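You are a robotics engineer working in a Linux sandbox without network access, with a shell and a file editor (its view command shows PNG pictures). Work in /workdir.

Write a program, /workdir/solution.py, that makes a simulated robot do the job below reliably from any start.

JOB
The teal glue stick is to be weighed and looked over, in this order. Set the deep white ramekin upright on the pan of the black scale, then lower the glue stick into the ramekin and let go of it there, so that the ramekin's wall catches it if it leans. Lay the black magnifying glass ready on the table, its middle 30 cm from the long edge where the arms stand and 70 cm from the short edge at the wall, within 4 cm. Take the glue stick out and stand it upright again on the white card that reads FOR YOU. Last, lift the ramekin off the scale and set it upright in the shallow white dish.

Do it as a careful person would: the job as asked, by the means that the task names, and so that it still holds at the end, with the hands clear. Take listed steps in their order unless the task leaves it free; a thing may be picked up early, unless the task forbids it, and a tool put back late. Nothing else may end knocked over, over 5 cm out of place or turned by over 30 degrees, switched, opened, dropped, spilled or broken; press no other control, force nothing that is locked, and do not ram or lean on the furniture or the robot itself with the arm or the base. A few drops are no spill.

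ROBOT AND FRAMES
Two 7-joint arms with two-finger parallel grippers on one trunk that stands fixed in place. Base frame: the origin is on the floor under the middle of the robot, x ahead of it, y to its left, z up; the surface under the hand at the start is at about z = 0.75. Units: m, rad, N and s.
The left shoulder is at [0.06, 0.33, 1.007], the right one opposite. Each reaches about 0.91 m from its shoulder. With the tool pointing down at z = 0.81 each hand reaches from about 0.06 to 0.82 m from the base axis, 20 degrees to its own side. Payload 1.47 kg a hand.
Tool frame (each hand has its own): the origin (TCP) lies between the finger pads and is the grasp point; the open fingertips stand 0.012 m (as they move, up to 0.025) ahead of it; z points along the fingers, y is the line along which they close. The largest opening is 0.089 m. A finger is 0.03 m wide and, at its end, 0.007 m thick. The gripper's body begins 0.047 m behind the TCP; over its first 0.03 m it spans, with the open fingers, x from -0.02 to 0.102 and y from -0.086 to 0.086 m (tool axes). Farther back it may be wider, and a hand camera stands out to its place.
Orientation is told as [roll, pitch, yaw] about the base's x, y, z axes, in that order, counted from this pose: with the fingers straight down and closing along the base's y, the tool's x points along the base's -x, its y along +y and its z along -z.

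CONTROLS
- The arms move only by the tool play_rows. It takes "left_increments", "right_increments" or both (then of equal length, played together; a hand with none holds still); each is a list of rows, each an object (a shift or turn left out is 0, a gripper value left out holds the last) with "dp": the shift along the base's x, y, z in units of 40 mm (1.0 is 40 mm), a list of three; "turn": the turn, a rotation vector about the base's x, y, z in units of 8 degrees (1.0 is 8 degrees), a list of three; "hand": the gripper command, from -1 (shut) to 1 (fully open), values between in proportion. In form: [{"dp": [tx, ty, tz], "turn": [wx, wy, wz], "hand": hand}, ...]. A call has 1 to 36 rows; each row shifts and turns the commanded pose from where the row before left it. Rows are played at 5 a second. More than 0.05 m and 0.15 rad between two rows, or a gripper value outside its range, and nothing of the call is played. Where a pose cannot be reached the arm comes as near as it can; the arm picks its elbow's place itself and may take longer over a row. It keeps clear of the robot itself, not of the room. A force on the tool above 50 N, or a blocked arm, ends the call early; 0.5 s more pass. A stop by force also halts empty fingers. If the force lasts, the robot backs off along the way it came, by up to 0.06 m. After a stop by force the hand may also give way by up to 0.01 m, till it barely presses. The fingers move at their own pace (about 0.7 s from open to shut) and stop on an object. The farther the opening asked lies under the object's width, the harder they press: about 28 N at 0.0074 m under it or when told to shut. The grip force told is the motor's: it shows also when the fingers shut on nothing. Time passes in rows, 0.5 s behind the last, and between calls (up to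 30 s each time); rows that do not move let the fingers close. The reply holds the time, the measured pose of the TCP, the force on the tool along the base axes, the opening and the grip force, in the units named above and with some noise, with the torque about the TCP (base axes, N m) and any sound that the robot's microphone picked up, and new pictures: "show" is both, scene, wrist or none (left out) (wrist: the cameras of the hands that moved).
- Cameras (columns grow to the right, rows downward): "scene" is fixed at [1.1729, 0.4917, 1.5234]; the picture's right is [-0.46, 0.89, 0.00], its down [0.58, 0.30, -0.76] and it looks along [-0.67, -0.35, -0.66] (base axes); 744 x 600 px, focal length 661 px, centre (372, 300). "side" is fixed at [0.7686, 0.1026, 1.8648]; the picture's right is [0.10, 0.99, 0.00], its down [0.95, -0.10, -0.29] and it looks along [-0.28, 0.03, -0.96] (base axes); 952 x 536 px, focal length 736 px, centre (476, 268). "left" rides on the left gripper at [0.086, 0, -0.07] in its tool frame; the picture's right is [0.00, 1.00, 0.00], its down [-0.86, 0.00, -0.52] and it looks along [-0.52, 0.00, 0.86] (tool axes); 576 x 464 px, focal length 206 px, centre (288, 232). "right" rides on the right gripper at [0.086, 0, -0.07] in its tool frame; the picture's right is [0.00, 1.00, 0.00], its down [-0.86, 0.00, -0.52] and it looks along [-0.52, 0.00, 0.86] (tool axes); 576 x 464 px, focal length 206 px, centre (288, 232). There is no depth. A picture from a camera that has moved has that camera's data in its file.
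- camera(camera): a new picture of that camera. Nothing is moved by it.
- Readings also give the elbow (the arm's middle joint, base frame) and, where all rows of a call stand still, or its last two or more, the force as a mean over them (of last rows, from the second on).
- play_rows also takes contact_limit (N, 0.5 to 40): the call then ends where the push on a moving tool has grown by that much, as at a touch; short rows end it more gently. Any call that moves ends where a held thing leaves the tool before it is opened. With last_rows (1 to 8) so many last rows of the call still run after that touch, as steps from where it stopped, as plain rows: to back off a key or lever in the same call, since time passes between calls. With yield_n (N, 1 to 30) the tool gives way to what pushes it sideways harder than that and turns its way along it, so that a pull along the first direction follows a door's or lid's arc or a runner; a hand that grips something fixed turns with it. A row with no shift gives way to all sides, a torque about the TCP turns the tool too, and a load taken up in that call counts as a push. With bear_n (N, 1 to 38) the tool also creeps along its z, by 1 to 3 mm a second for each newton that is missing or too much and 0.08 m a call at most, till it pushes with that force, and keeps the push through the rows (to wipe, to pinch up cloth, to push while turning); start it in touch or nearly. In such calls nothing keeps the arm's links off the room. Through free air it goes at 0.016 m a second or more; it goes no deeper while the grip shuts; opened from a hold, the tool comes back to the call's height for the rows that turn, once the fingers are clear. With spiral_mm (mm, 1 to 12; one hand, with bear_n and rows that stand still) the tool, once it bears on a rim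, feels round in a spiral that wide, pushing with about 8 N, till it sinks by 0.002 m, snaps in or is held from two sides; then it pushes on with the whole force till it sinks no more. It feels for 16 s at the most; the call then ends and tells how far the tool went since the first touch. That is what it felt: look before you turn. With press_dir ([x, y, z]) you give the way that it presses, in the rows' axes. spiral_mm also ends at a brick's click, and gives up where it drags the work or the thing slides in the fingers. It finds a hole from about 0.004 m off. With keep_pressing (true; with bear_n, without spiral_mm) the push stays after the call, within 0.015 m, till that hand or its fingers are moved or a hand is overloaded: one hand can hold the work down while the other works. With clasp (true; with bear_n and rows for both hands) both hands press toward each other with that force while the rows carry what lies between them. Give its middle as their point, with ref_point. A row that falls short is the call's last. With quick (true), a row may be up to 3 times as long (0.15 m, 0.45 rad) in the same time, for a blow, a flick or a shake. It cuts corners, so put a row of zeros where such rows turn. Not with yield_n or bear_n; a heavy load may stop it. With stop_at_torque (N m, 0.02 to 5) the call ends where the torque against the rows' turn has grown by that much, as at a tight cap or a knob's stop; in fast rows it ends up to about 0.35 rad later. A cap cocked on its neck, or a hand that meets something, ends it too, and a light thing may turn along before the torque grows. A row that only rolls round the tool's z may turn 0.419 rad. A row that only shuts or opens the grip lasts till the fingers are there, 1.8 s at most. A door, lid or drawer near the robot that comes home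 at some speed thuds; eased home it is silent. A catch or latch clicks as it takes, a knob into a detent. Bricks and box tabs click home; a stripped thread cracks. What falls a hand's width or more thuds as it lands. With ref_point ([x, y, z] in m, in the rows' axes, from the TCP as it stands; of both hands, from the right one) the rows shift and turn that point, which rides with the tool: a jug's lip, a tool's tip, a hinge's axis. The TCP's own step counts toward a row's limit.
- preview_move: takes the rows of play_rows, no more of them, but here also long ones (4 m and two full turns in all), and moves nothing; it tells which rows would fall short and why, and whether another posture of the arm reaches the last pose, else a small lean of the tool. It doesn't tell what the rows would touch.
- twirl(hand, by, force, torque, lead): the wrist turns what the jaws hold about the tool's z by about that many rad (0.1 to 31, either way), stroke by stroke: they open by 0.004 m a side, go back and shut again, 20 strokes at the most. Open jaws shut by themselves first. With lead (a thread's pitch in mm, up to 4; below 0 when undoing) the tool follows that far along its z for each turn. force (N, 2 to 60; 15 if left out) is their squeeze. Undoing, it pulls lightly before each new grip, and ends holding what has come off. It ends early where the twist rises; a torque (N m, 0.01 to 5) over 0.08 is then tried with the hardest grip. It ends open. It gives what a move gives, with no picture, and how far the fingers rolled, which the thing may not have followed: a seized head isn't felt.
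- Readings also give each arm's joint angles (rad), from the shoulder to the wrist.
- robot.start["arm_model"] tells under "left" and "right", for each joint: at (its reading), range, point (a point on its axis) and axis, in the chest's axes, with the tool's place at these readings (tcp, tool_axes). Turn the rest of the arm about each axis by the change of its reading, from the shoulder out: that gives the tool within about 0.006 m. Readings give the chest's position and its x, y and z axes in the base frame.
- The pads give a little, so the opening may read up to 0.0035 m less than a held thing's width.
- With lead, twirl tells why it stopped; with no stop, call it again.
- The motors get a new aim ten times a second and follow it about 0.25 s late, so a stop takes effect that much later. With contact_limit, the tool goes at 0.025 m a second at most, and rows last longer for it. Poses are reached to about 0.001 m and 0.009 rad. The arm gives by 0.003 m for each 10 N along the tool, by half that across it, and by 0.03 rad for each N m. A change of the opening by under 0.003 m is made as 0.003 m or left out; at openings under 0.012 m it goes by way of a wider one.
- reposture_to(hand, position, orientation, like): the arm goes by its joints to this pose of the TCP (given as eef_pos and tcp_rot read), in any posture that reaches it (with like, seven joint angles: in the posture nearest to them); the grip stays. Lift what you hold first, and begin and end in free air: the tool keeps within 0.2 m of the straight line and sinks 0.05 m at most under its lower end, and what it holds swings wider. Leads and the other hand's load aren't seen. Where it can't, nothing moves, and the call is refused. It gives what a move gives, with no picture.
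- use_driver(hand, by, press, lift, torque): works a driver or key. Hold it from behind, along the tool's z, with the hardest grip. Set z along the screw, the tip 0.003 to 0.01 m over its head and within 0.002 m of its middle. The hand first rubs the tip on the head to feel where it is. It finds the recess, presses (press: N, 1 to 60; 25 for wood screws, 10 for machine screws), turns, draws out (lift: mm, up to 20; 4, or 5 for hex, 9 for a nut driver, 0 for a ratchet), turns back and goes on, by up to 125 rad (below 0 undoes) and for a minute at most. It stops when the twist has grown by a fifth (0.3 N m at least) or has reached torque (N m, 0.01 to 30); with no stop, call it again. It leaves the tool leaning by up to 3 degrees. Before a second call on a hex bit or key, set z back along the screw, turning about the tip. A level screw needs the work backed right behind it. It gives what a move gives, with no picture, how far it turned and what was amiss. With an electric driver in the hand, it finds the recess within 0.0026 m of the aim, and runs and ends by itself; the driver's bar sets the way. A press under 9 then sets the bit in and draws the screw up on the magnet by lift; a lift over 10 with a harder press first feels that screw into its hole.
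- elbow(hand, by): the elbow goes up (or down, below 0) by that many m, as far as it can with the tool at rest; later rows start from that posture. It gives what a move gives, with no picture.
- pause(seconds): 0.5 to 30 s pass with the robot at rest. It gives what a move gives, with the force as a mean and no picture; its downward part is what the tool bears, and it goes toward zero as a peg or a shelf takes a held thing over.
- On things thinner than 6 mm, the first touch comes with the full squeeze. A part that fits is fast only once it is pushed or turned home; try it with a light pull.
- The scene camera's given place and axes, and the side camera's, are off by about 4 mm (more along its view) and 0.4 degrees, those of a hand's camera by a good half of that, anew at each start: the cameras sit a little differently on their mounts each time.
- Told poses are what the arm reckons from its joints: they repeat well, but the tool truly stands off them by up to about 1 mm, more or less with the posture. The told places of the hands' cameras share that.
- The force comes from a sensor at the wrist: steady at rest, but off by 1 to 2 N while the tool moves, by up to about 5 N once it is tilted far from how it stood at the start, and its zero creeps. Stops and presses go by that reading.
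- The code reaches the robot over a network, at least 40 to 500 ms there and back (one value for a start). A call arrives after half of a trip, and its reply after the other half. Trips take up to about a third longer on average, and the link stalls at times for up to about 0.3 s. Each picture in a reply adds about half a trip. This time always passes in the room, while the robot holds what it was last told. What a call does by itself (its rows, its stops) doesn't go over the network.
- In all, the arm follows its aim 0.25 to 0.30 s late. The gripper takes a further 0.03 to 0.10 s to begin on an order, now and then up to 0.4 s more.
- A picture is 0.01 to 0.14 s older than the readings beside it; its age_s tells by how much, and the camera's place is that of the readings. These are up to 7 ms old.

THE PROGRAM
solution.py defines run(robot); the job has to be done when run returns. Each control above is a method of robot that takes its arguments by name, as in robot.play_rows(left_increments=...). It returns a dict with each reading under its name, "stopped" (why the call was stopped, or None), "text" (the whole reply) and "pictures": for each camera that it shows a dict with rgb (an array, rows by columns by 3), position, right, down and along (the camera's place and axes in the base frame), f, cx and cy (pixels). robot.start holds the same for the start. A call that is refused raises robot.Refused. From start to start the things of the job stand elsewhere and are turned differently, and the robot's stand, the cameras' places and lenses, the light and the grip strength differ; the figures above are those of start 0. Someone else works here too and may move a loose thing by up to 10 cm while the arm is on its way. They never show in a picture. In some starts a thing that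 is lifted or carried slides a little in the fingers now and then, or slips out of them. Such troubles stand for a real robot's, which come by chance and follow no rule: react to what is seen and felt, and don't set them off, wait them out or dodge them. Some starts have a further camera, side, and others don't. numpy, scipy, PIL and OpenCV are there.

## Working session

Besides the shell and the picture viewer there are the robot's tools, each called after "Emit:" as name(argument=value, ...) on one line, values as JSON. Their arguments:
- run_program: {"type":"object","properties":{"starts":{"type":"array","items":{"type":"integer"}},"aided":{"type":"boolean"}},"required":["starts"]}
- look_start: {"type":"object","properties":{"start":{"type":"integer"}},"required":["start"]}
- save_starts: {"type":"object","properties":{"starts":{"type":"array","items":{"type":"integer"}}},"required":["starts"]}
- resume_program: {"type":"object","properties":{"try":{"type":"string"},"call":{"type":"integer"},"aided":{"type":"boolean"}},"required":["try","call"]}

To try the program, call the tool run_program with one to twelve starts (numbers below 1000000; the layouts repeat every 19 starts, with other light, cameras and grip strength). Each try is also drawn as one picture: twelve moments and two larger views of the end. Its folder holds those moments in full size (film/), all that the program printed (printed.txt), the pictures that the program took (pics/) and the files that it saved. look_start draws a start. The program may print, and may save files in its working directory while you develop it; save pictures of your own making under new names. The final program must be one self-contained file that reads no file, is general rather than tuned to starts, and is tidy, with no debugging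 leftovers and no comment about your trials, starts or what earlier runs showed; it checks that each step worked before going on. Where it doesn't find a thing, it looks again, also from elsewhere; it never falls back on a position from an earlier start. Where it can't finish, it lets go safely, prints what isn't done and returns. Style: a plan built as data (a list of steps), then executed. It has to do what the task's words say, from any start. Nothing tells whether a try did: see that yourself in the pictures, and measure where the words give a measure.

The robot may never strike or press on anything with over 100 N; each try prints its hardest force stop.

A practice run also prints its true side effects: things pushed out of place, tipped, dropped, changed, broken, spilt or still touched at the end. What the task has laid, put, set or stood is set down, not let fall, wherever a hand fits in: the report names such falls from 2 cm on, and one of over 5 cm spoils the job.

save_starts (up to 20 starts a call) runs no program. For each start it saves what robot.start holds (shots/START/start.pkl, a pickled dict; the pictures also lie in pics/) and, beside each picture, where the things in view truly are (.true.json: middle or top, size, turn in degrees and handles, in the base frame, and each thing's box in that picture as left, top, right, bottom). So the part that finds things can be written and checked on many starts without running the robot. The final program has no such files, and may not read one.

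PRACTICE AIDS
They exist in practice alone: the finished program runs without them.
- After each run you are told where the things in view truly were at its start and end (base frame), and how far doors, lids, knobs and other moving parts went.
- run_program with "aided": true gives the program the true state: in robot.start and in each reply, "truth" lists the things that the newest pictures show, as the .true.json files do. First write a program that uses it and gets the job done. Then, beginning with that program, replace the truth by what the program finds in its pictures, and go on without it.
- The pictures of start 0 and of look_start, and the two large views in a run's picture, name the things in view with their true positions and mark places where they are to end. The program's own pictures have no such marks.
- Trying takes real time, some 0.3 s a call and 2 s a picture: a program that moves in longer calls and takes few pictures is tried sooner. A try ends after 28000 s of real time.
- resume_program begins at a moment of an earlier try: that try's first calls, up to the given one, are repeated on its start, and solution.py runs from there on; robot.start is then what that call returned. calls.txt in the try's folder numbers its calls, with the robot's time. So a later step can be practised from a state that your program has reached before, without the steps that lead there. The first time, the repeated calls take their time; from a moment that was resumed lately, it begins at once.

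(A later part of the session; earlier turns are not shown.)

```bash
cd /workdir; ls -la . dev; cat dev/percept.py
```

```text
.:
total 32
drwxr-xr-x  7 agent agent 4096 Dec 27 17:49 .
drwxr-xr-x 22 root  root  4096 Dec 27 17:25 ..
drwxr-xr-x  3 agent agent 4096 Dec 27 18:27 dev
drwxr-xr-x  2 agent agent 4096 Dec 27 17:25 pics
drwxr-xr-x 15 agent agent 4096 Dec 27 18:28 runs
drwxr-xr-x 41 agent agent 4096 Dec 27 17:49 shots
-rw-r--r--  1 agent agent 1707 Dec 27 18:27 solution.py
drwxr-xr-x  3 agent agent 4096 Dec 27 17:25 start0

dev:
total 35120
drwxr-xr-x 3 agent agent    4096 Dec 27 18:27 .
drwxr-xr-x 7 agent agent    4096 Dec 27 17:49 ..
drwxr-xr-x 2 agent agent    4096 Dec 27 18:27 __pycache__
-rw-r--r-- 1 agent agent    3566 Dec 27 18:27 aided1.py
-rw-r--r-- 1 agent agent    2246 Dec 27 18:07 col.py
-rw-r--r-- 1 agent agent     965 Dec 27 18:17 data.py
-rw-r--r-- 1 agent agent    1006 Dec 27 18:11 draw.py
-rw-r--r-- 1 agent agent    1525 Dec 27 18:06 fing.py
-rw-r--r-- 1 agent agent    1981 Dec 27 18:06 geo.py
-rw-r--r-- 1 agent agent    2282 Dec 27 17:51 lib.py
-rw-r--r-- 1 agent agent    3258 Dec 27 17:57 lib2.py
-rw-r--r-- 1 agent agent     474 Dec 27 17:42 list.py
-rw-r--r-- 1 agent agent     674 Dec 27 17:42 list2.py
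-rw-r--r-- 1 agent agent 4526206 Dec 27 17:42 m_hand.png
-rw-r--r-- 1 agent agent 4364002 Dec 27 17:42 m_scene_0.png
-rw-r--r-- 1 agent agent 4359944 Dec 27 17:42 m_scene_12.png
-rw-r--r-- 1 agent agent  724684 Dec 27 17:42 m_scene_18.png
-rw-r--r-- 1 agent agent 4390017 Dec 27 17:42 m_scene_6.png
-rw-r--r-- 1 agent agent 4828989 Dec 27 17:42 m_side_0.png
-rw-r--r-- 1 agent agent 5007539 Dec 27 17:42 m_side_12.png
-rw-r--r-- 1 agent agent  759288 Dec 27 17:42 m_side_18.png
-rw-r--r-- 1 agent agent 5022489 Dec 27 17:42 m_side_6.png
-rw-r--r-- 1 agent agent     612 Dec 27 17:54 mont.py
-rw-r--r-- 1 agent agent   13600 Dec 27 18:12 percept.py
-rw-r--r-- 1 agent agent 1498625 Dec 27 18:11 t.png
-rw-r--r-- 1 agent agent     905 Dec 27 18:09 t1.py
-rw-r--r-- 1 agent agent    2640 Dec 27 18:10 t2.py
-rw-r--r-- 1 agent agent     755 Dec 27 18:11 t3.py
-rw-r--r-- 1 agent agent  366606 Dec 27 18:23 t4.pkl
-rw-r--r-- 1 agent agent    1393 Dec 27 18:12 t4.py
-rw-r--r-- 1 agent agent    1043 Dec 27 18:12 t4b.py
from dataclasses import dataclass, field
import cv2
import numpy as np
from scipy.spatial.transform import Rotation

TABLE_Z = 0.75
UP = np.array([0.0, 0.0, 1.0])
HANDS = ("left", "right")
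FINGERS_DOWN = np.diag([1.0, -1.0, -1.0])
WOOD, WHITE, BLACK, GREY, TEAL = range(5)

def wrap(angle):
    return (angle + np.pi) % (2 * np.pi) - np.pi

def heading(angle):
    angle = np.asarray(angle, float)
    return np.stack([np.cos(angle), np.sin(angle), 0 * angle], -1)

def ramp(value, low, high):
    return np.clip((value - low) / (high - low), 0, 1)

def axes(pose):
    pose = np.asarray(pose, float)
    lean = Rotation.from_rotvec(pose[..., [4, 5, 3]] * [1, 1, 0])
    return (lean * Rotation.from_rotvec(pose[..., 3:4] * UP)).as_matrix()

def pose_from(position, frame):
    hinge = np.cross(UP, frame[:, 2])
    sine = np.linalg.norm(hinge)
    lean = hinge * np.arctan2(sine, frame[2, 2]) / max(sine, 1e-9)
    level = Rotation.from_rotvec(-lean).as_matrix() @ frame
    return np.r_[position, np.arctan2(level[1, 0], level[0, 0]), lean[:2]]

def carry(pose, points):
    pose = np.asarray(pose, float)
    return points @ np.swapaxes(axes(pose), -1, -2) + pose[..., None, :3]

def box(xs, ys, zs):
    return np.array([[x, y, z] for x in xs for y in ys for z in zs], float)

def circle(radius, z, count=32, centre=0.0):
    return radius * heading(np.arange(count) * 2 * np.pi / count) + [centre, 0, z]

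def tip_length(opening):
    return np.sqrt(0.055 ** 2 - (opening / 2 - 0.009) ** 2) - 0.030

def hand_parts(opening):
    """Convex parts of a hand; x to its camera, z from the fingertips to the wrist."""
    half, tip = opening / 2, -tip_length(opening)
    parts = [box((-0.04, 0.04), (-0.055, 0.055), (0.047, 0.092))]
    for side in (1, -1):
        pad = box((-0.016, 0.016), (half, half + 0.008), (tip, tip + 0.04))
        knuckle = box((-0.02, 0.02), (half, half + 0.022), (tip + 0.03, tip + 0.06))
        link = box((-0.02, 0.02), (0.02, half + 0.042), (tip + 0.06, 0.092))
        parts += [np.r_[pad, knuckle[1::2]] * [1, side, 1], np.r_[knuckle, link] * [1, side, 1]]
    return parts

CAMERA_MOUNT = box((0.03, 0.105), (-0.025, 0.025), (0.047, 0.13))
WRIST = box((-0.07, 0.05), (-0.055, 0.055), (0.092, 0.3))

def tool_pose(reading, hand):
    frame = Rotation.from_euler("xyz", reading[hand + "_tcp_rot"]).as_matrix() @ np.diag([-1.0, -1.0, 1.0])
    return pose_from(reading[hand + "_eef_pos"], frame)

SHOULDER = {"left": np.array([0.06, 0.33, 1.007]), "right": np.array([0.06, -0.33, 1.007])}

def robot_parts(reading, camera):
    parts = []
    ball = 0.1 * np.r_[circle(1, 0, 8), circle(0.7, 0.7, 6), circle(0.7, -0.7, 6), [UP, -UP]]
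    for hand in HANDS:
        pose = tool_pose(reading, hand)
        parts += [carry(pose, part) for part in hand_parts(reading[hand + "_gripper_width"])]
        if camera != hand:
            elbow, wrist = np.array(reading[hand + "_elbow"]), carry(pose, 0.27 * UP[None])[0]
            parts += [carry(pose, CAMERA_MOUNT), carry(pose, WRIST), np.r_[elbow + ball, wrist + ball],
                      np.r_[elbow + ball, SHOULDER[hand] + ball]]
    return parts

class View:
    def __init__(self, camera, picture, hiding, shift=0.0):
        self.camera = camera
        self.eye = np.asarray(picture["position"], float) + shift
        self.focal = picture["f"]
        lens = np.array([[picture["f"], 0, picture["cx"] - 0.5], [0, picture["f"], picture["cy"] - 0.5], [0, 0, 1]])
        self.matrix = lens @ np.array([picture["right"], picture["down"], picture["along"]], float)
        r, g, b = cv2.split(cv2.GaussianBlur(picture["rgb"].astype(np.float32), (0, 0), 0.7))
        warm = (r - b) / (r + b + 12)
        level = np.median(r[warm >= min(0.45, np.percentile(warm, 95))]) + 1
        light = (r + g + b) / 3 / level
        teal = ramp((g - r) / (g + r + 12), 0.06, 0.16)
        grey = ramp(warm, 0.38, 0.2) * (1 - teal)
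        wood = ramp(warm, 0.33, 0.45) * ramp((g - b) / (g + b + 12), 0.12, 0.22)
        self.kinds = np.stack([wood, grey * ramp(light, 0.3, 0.5), grey * ramp(light, 0.95, 0.6), grey, teal])
        self.colour = cv2.merge([light, (r - b) / level, 1.5 * (g - r) / level])
        self.clear = cv2.erode(1 - self.cover(hiding), np.ones((3, 3), np.uint8))

    def project(self, points):
        ray = (points - self.eye) @ self.matrix.T
        return ray[..., :2] / np.maximum(ray[..., 2:], 1e-3)

    def cover(self, parts):
        mask = np.zeros(self.colour.shape[:2], np.uint8)
        for part in parts:
            ahead = part[(part - self.eye) @ self.matrix[2] > 0.004]
            if len(ahead) > 2:
                cv2.fillConvexPoly(mask, cv2.convexHull(np.round(self.project(ahead)).astype(np.int32)), 1)
        return mask

def sample(image, pixels, how=cv2.INTER_LINEAR):
    return cv2.remap(image, pixels.astype(np.float32), None, how)

def edges(kind, near, outward, far=None, far_outward=None, facing=None, inset=0.004):
    """Outline points, one to a row. Where `facing` looks away from the camera, `far` is the outline."""
    near = np.asarray(near, float)
    columns = [near, outward, near if far is None else far, outward if far_outward is None else far_outward,
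               outward if facing is None else facing]
    return np.hstack([np.broadcast_to(c, near.shape) for c in columns] + [np.tile([inset, kind], (len(near), 1))])

def cone(kind, foot, rim, count=40, centre=0.0, side=1, **more):
    out = circle(side, 0, count)
    facing = out - side * UP * (rim[0] - foot[0]) / (rim[1] - foot[1])
    return edges(kind, circle(*foot, count, centre), out, circle(*rim, count, centre), facing=facing, **more)

def slab(kind, length, width, low, high, margin, count=10, **more):
    rows = []
    for turn, (reach, span) in enumerate(2 * [(length, width), (width, length)]):
        out, along = heading(turn * np.pi / 2), heading((turn + 1) * np.pi / 2)
        line = out * reach / 2 + np.linspace(-1, 1, count)[:, None] * (span / 2 - margin) * along
        rows.append(edges(kind, line + low * UP, out, line + high * UP, **more))
    return np.vstack(rows)

G = dict(r=0.0125, cap=0.0597, rt=0.0111, zt=0.0965, rf=0.0119, zf=0.0006, rc=0.0119)
def glue_outline(G=G):
    arc = heading(np.linspace(-0.9, 0.9, 7))
    rows = [edges(WHITE, G['rf'] * arc + G['zf']*UP, arc - UP, -G['rf'] * arc+ G['zf']*UP, -arc - UP, UP, inset=0.003),
            edges(TEAL, G['zt'] * UP - G['rt'] * arc, UP - arc, G['zt'] * UP + G['rt'] * arc, UP + arc, UP),
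            edges(TEAL, G['cap'] * UP + G['rc'] * arc, -UP, inset=0.006)]
    for side in (1, -1):
        rows += [edges(WHITE, box([0], [side * G['r']], np.linspace(0.005, 0.053, 8)), [0, side, 0], inset=0.003),
                 edges(TEAL, box([0], [side * G['rc']], np.linspace(0.064, 0.09, 7)), [0, side, 0])]
    return np.vstack(rows)

M = dict(ro=0.0418, ri=0.0361, z0=0.006, z1=0.0115, c=0.053, w0=0.0085, w1=0.0132)
def magnifier_outline(M=M):
    xs = np.linspace(-0.082, 0.004, 10)
    half = np.interp(xs, [-0.095, -0.08, -0.06, -0.015, 0.012], [0.006, M['w1'], M['w1'], M['w0'], M['w0']])
    rows = [cone(BLACK, (M['ro'], M['z0']), (M['ro'], M['z1']), 20, M['c'], inset=0.0025),
            cone(BLACK, (M['ri'], 0.009), (M['ri'], M['z1']), 12, M['c'], side=-1, inset=0.0025),
            edges(BLACK, box([-0.0945], (-0.003, 0, 0.003), [0.009]), [-1, 0, 0])]
    for side in (1, -1):
        rows.append(edges(BLACK, np.c_[xs, side * half, 0.009 + 0 * xs], [0, side, 0]))
    return np.vstack(rows)

RM = dict(rf=0.0427, zf=0.001, rr=0.045, zr=0.0457, ri=0.0406, zi=0.0457)
def ramekin_outline(R=RM):
    return np.vstack([cone(WHITE, (R['rf'], R['zf']), (R['rr'], R['zr']), 48, inset=0.003),
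                      edges(WHITE, circle(R['ri'], R['zi'], 12), circle(-1, 0, 12), inset=0.002)])

def table_outline():
    near, end = box([0], np.linspace(-0.03, -1.1, 30), [0]), box(np.linspace(0.03, 0.3, 20), [0], [0])
    return np.vstack([edges(WOOD, near - 0.025 * UP, [-1, 0, 0], near, inset=0.01),
                      edges(WOOD, end, [0, 1, 0], inset=0.01)])

def finger_outline(opening):
    half, tip = opening / 2, -tip_length(opening) + 0.0024
    rows = []
    for side in (1, -1):
        rows += [edges(BLACK, box([-0.0134], [side * half], tip + np.linspace(0.003, 0.035, 8)), [0, -side, 0]),
                 edges(BLACK, box(np.linspace(-0.012, 0.01, 6), [side * half], [tip]), [0, -side, 0]),
                 edges(BLACK, box([0.0156], [side * (half + 0.0068)], tip + np.linspace(0.003, 0.015, 6)), [0, side, 0]),
                 edges(BLACK, box([0.0156], side * (half + np.linspace(0.002, 0.005, 5)), [tip]), [1, 0, -1])]
    return np.vstack(rows)

@dataclass
class Shape:
    outline: np.ndarray
    marks: list
    turns: int = 1
    period: float = 2 * np.pi
    spun: bool = False

SHAPES = {
    "ramekin": Shape(ramekin_outline(), [(WHITE, [0, 0, 0.04]), (WHITE, [0, 0, 0.02])]),
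    "dish": Shape(cone(WHITE, (0.0545, 0.022), (0.055, 0.0235)), [(WHITE, [0.035, 0, 0.015]), (WHITE, [-0.035, 0, 0.015])]),
    "card": Shape(slab(WHITE, 0.127, 0.076, 0.001, 0.002, 0.004), [(WHITE, [0.045, 0, 0]), (WHITE, [-0.045, 0, 0])], 24, np.pi),
    "scale": Shape(slab(GREY, 0.22, 0.17, 0.015, 0.017, 0.02), [(GREY, [x, y, 0.018]) for x in (-0.09, 0.09) for y in (-0.065, 0.065)], 36, np.pi),
    "glue": Shape(glue_outline(), [(TEAL, [0, 0, 0.078]), (WHITE, [0, 0, 0.012])], spun=True),
    "magnifier": Shape(magnifier_outline(), [(BLACK, [-0.07, 0, 0.009]), (BLACK, [-0.03, 0, 0.009]), (BLACK, [0.0, 0, 0.009])], 60),
    "table": Shape(table_outline(), []),
}
CHANCE = 0.3

def match(shape, view, poses, reach):
    """For each pose, how well each outline point lies on an edge of its colour, and whether it is in sight."""
    frames = axes(poses).astype(np.float32)
    eye = np.einsum("ni,nij->nj", view.eye - poses[:, :3], frames)
    if shape.spun:
        spin = Rotation.from_rotvec(np.arctan2(eye[:, 1], eye[:, 0])[:, None] * UP).as_matrix()
        frames, eye = frames @ spin, np.einsum("ni,nij->nj", eye, spin)
    near, near_out, far, far_out, facing, inset, kind = np.split(shape.outline.astype(np.float32), [3, 6, 9, 12, 15, 16], 1)
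    front = (eye @ facing.T > (near * facing).sum(1))[..., None]
    lens = np.swapaxes(view.matrix @ frames, 1, 2).astype(np.float32)
    ray = np.where(front, near, far) @ lens + ((poses[:, None, :3] - view.eye) @ view.matrix.T).astype(np.float32)
    push = np.where(front, near_out, far_out) @ lens
    depth = np.maximum(ray[..., 2:], 1e-3)
    pixel = ray[..., :2] / depth
    out = (push[..., :2] - pixel * push[..., 2:]) / depth
    scale = np.linalg.norm(out, axis=-1, keepdims=True) + 1e-6
    outer = pixel + out * np.maximum(reach, 1.3 / scale)
    inner = pixel - out * np.maximum(np.minimum(reach, inset), 1.3 / scale)
    step = np.linalg.norm(sample(view.colour, outer) - sample(view.colour, inner), axis=-1)
    core, own = pixel - out * inset, np.zeros_like(step)
    for k in np.unique(kind):
        these = kind[:, 0] == k
        own[:, these] = sample(view.kinds[int(k)], core[:, these])
    seen = sample(view.clear, outer, cv2.INTER_NEAREST) * sample(view.clear, inner, cv2.INTER_NEAREST)
    return own * step ** 2 / (step ** 2 + 0.25 ** 2), seen

def score(shape, view, poses, reach):
    good, seen = match(shape, view, poses, reach)
    return ((good - CHANCE) * seen).mean(1)

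def refine(shape, view, pose, spread, rounds=12, count=160):
    random = np.random.default_rng(0)
    spread = np.atleast_2d(np.diag(spread) if np.ndim(spread) == 1 else spread)
    mean, root = np.zeros(len(spread)), np.eye(len(spread))
    for reach in np.geomspace(0.005, 0.0007, rounds):
        tries = mean + np.r_[0 * mean[None], random.standard_normal((count, len(mean))) @ root.T]
        value = score(shape, view, pose + tries @ spread, reach) - 0.002 * (tries ** 2).sum(1)
        best = tries[np.argsort(-value)[:count // 8]]
        root = np.linalg.cholesky(0.7 * (best - mean).T @ (best - mean) / len(best) + 0.1 * root @ root.T + 1e-8 * np.eye(len(mean)))
        mean = best.mean(0)
    return pose + mean @ spread

def quality(shape, view, pose):
    good, seen = match(shape, view, pose[None], 0.002)
    return float((good * seen).sum() / max(seen.sum(), 1)), float(seen.mean())

def calibrate(view, tool, opening):
    shape = Shape(finger_outline(opening), [])
    return tool[:3] - refine(shape, view, tool, np.eye(6)[:3] * 0.003)[:3]

def scan(shape, view, places, turns, keep=3):
    """The best few distinct poses among all places, each tried with every turn."""
    found = []
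    for turn in turns:
        frame, alive = axes(np.r_[0, 0, 0, turn]), places
        for kind, point in shape.marks:
            pixel = np.round(view.project(alive + frame @ point)).astype(int)
            inside = ((pixel >= 0) & (pixel < view.clear.shape[::-1])).all(1)
            alive, (u, v) = alive[inside], pixel[inside].T
            alive = alive[(view.kinds[kind, v, u] > 0.4) & (view.clear[v, u] > 0)]
        found.append(np.c_[alive, np.tile(turn, (len(alive), 1))])
    poses = np.vstack(found)
    if not len(poses):
        return []
    for stride, count in ((5, 1500), (1, 1500)):
        rough = Shape(shape.outline[::stride], [], spun=shape.spun)
        value = np.concatenate([score(rough, view, poses[i:i + 8000], 0.005) for i in range(0, len(poses), 8000)])
        poses = poses[np.argsort(-value)[:count]]
    best = []
    while len(poses) and len(best) < keep:
        best.append(poses[0])
        poses = poses[np.linalg.norm(poses[:, :2] - poses[0, :2], axis=1) > 0.03]
    return best
```

```bash
cd /workdir; cat dev/lib2.py dev/aided1.py; cat dev/data.py dev/draw.py
```

```text
import numpy as np, json, pickle
from scipy.spatial.transform import Rotation as Rot
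R0=np.diag([-1.,1,-1])
SH={'left':np.array([0.06,0.33]),'right':np.array([0.06,-0.33])}
def wrap(a): return (a+np.pi)%(2*np.pi)-np.pi
def rot(v): return Rot.from_rotvec([v[4],v[5],0]).as_matrix()@Rot.from_euler('z',v[3]-np.pi).as_matrix()@R0
def az(h,p): d=np.array(p[:2])-SH[h]; return np.arctan2(d[1],d[0])
class Bot:
    def __init__(s,robot):
        s.r=robot; s.last=robot.start; s.truth={}; s.log=[]; s.note(robot.start,'start')
    def note(s,r,tag=''):
        for t in r.get('truth',[]): s.truth[t['name']]=t
        if 'left_eef_pos' in r: s.last=r
        if r.get('pictures'):
            d={k:v for k,v in s.last.items() if k not in('pictures','text')}; d['pictures']=r['pictures']; d['truth']=r.get('truth'); d['tag']=tag
            s.log.append(d)
        return r
    def save(s): pickle.dump(s.log,open('log.pkl','wb'))
    def vec(s,h):
        p=np.array(s.last[h+'_eef_pos']); R=Rot.from_euler('xyz',s.last[h+'_tcp_rot']).as_matrix()
        z=R[:,2]; ax=np.cross([0,0,1],z); n=np.linalg.norm(ax); lean=ax*(np.arctan2(n,z[2])/n if n>1e-9 else 0)
        Y=Rot.from_rotvec(-lean).as_matrix()@R; psi=np.arctan2(Y[1,0],Y[0,0])+np.pi
        j7=s.last[h+'_joint angles'][6]*(1 if h=='left' else -1); c=az(h,p)+j7
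        return np.r_[p,c+wrap(psi-c),lean[:2]]
    def go(s,h,p,psi=None,lean=None,w=None,step=0.03,turn=0.12,tag='',**k):
        a=s.vec(h); b=a.copy(); b[:3]=p
        if psi is not None: b[3]=az(h,p)+wrap(psi-az(h,p))
        if lean is not None: b[4:]=lean
        d=b-a; n=max(1,int(np.ceil(max(np.linalg.norm(d[:3])/step,np.linalg.norm(d[3:])/turn))))
        rows=[{'dp':list(d[:3]/n/0.04),'turn':list(Rot.from_matrix(rot(a+d*(i+1)/n)@rot(a+d*i/n).T).as_rotvec()/np.radians(8))} for i in range(n)]
        if w is not None: rows[0]['hand']=float(np.clip(w/0.089*2-1,-1,1))
        while rows:
            r=s.note(s.r.play_rows(**{h+'_increments':rows[:36]},**k),tag); rows=rows[36:]
            if r['stopped']: break
        print(f"[{r['time_s']}] go {h} {tag} err {np.round((s.vec(h)-b)[:3]*1000,1)} w {r[h+'_gripper_width']} gf {r[h+'_gripper_force']} F {r[h+'_wrist_force']} q {np.round(r[h+'_joint angles'],1).tolist()}", s.extra(r))
        return r
    def extra(s,r):
        return [l.replace("the force on the tool changed by as much as was asked; the commanded pose now lies on the row's line, as far along as the tool got",'touch') for l in r['text'].split('\n') if not any(k in l for k in ('time_s','eef_pos','tcp_rot','wrist_force','ft_torque','gripper_','joint angles','joints allow','elbow','chest','mean force'))] or ''
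    def grip(s,h,w,tag='',**k):
        r=s.note(s.r.play_rows(**{h+'_increments':[{'hand':float(np.clip(w/0.089*2-1,-1,1))}]},**k),tag)
        print(f"[{r['time_s']}] grip {h} w {r[h+'_gripper_width']} gf {r[h+'_gripper_force']} F {r[h+'_wrist_force']}",s.extra(r))
        return r
    def T(s,n):
        t=s.truth[n]; return np.array(t.get('centre',t.get('top')))
    def tell(s,n,h=None):
        t=s.truth[n]; rel=''
        if h: v=s.vec(h); rel=np.round(rot(v).T@(s.T(n)-v[:3])*1000)
        print('   truth',n,{k:v for k,v in t.items() if k not in('name','size','box','handles')},rel)
import sys; sys.path.insert(0,'/workdir/dev')
from lib2 import *
RAM,GLUE,MAG='bead bowl','glue stick','magnifying glass'
def u(a): return np.array([np.cos(a),np.sin(a),0])
def grasp(b,h,n):
    c=b.T(n); a=az(h,c); sg=1 if h=='left' else -1
    if n==RAM:
        best=None
        for da in (0,.4,-.4,.8,-.8):
          for side in (1,-1):
            p=c-0.039*u(a+da); p[2]=c[2]+0.02; psi=a+da+side*np.pi/2
            g=b.T(GLUE)-p; gx=g@u(psi); gy=g@u(psi+np.pi/2)
            cost=abs(da)+(0.1 if side!=-sg else 0)+(10 if (-0.07<gx<0.13 and abs(gy)<0.09) else 0)
            if best is None or cost<best[0]: best=(cost,p,psi,0.06*u(a+da-np.pi/2)[:2])
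        return best[1:]+(0.034,)
    if n==GLUE:
        far=np.linalg.norm(c[:2]-SH[h])>0.69
        return c+[0,0,0.032],a+(0 if far else -sg*1.2),(0.25*u(a-np.pi/2)[:2] if far else np.zeros(2)),0.055
    y=np.radians(b.truth[n]['yaw']); p=c-0.035*u(y); p[2]=0.778
    return p,(y if abs(wrap(y-a))<2.2 else y+np.pi),np.zeros(2),0.05
def move(b,h,n,goal,lift,dz):
  for attempt in range(3):
    v=b.vec(h); b.go(h,[v[0],v[1],max(v[2],0.93)])
    p,psi,lean,w=grasp(b,h,n)
    a=az(h,p); b.go(h,[p[0]-0.02*np.cos(a),p[1]-0.02*np.sin(a),0.93],psi,lean,w=w,show='both',tag='hover '+n); b.tell(n)
    if b.truth[n]['tilt']>30: print('TIPPED'); return False
    p,psi,lean,w=grasp(b,h,n)
    b.go(h,p+[0,0,0.05],psi,lean,show='wrist',tag='near '+n); b.tell(n)
    if np.linalg.norm(grasp(b,h,n)[0]-p)>0.01: print('MOVED'); continue
    b.go(h,p,contact_limit=4); r=b.grip(h,0)
    if r[h+'_gripper_width']<0.004: b.grip(h,w); print('MISSED'); continue
    r=b.go(h,p+[0,0,lift],step=0.012,show='wrist',tag='lifted '+n); b.tell(n,h)
    if not r['stopped']:
        g=goal(); v=b.vec(h); off=b.T(n)-v[:3]
        dpsi=az(h,g)-az(h,v) if n!=MAG else wrap(-0.3-np.radians(b.truth[n]['yaw']))
        Rz=Rot.from_euler('z',dpsi).as_matrix(); q=g-Rz@off; q[2]=p[2]+lift
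        r=b.go(h,q,v[3]+dpsi,(Rz@np.r_[lean,0])[:2],step=0.02,show='both',tag='carried '+n); b.tell(n,h)
    if not r['stopped']:
        v=b.vec(h); q=v[:3]+goal()-b.T(n); print('  goal',goal())
        q[2]=v[2]; b.go(h,q,step=0.02)
        q[2]=v[2]-(b.truth[n]['foot_top_z'][0]-goal()[2])-dz
        r=b.go(h,q,step=0.004,contact_limit=2,show='wrist',tag='down '+n); b.tell(n,h)
        b.grip(h,0.026 if n==RAM else 0.05)
        v=b.vec(h); b.go(h,[v[0],v[1],0.93],show='both',tag='after '+n); b.tell(n)
        if np.linalg.norm((b.T(n)-goal())[:2])<0.02: return True
    else:
        print('LOST'); b.note(b.r.pause(seconds=1)); b.note(b.r.camera(camera='side'),'lost'); b.tell(n)
  return False
def run(robot):
    b=Bot(robot)
    try:
        b.go('right',[0.40,-0.42,1.05],-2.3,w=0,show='wrist',tag='park'); b.note(robot.elbow(hand='right',by=0.2)); print(b.last['right_joint angles'])
        b.go('left',[0.45,0.42,1.05],az('left',[0.45,0.42])+2.1*np.sign(b.last['left_joint angles'][6]),w=0,show='wrist',tag='park'); b.note(robot.elbow(hand='left',by=0.2)); print(b.last['left_joint angles'],b.extra(b.last))
        t=b.T('craft table')
        ok=move(b,'left',RAM,lambda:b.T('bead scale pan'),0.11 if True else 0.04,0.005) and \
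        move(b,'left',GLUE,lambda:b.T(RAM)+[0,0,-0.015],0.08,0.005) and \
        move(b,'left',MAG,lambda:t+[-0.22,0.15,0],0.05,0.005)
        b.go('left',[0.40,0.45,1.05],show='wrist',tag='park')
        ok=ok and move(b,'right',GLUE,lambda:b.T('gift card'),0.06,0.005) and \
        move(b,'right',RAM,lambda:b.T('dish'),0.04,0.005)
        print('OK' if ok else 'FAILED')
    finally: b.save()
import pickle,json,glob,os,numpy as np
NAMES={'ramekin':'bead bowl','glue':'glue stick','magnifier':'magnifying glass','card':'gift card','dish':'bead dish','scale':'bead scale','table':'craft table'}
def starts():
    for s in sorted(int(x) for x in os.listdir('/workdir/shots')):
        d=pickle.load(open(f'/workdir/shots/{s}/start.pkl','rb')); T={}
        for f in glob.glob(f'/workdir/shots/{s%19}/pics/*.true.json')+glob.glob(f'/workdir/shots/{s}/pics/*.true.json'):
            for t in json.load(open(f))['things']: T[t['name']]=t
        d['truth']=list(T.values()); yield s,d
def truth(d): return {t['name']:t for t in d['truth']}
def true_pose(T,n):
    t=T[NAMES[n]]
    if n=='table': return np.r_[t['top'][0]-0.52,t['top'][1]+0.85,0.75,0,0,0]
    h={'ramekin':0.023,'glue':0.0485,'magnifier':0.009,'card':0.001,'dish':0.012,'scale':0.009}[n]
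    return np.r_[t['centre'][:2],t['centre'][2]-h,np.radians(t['yaw'])+(np.pi/2 if n=='scale' else 0),0,0]
from percept import *
def overlay(shape,view,pose,rgb,size=330):
    F=axes(pose); eye=F.T@(view.eye-pose[:3])
    if shape.spun:
        S=Rotation.from_rotvec(np.arctan2(eye[1],eye[0])*UP).as_matrix(); F=F@S; eye=S.T@eye
    o=shape.outline; front=(o[:,12:15]@eye>(o[:,:3]*o[:,12:15]).sum(1))[:,None]
    uv=view.project(np.where(front,o[:,:3],o[:,6:9])@F.T+pose[:3]); g,seen=match(shape,view,pose[None],0.001)
    c=(uv.min(0)+uv.max(0))/2; w=(uv.max(0)-uv.min(0)).max()*1.25; K=size/w
    A=np.array([[K,0,size/2-K*c[0]],[0,K,size/2-K*c[1]]]); im=cv2.warpAffine(rgb,A,(size,size),flags=cv2.INTER_CUBIC)
    for p,a,b in zip(uv,g[0],seen[0]): cv2.circle(im,tuple(np.round(A@np.r_[p,1]).astype(int).tolist()),2,((0,255,0) if a>0.4 else (255,0,0)) if b else (0,0,255),-1)
    return im
def sheet(ims,cols,out='/workdir/dev/t.png'):
    from PIL import Image
    while len(ims)%cols: ims.append(0*ims[0])
    Image.fromarray(np.vstack([np.hstack(ims[i:i+cols]) for i in range(0,len(ims),cols)])).save(out)
```

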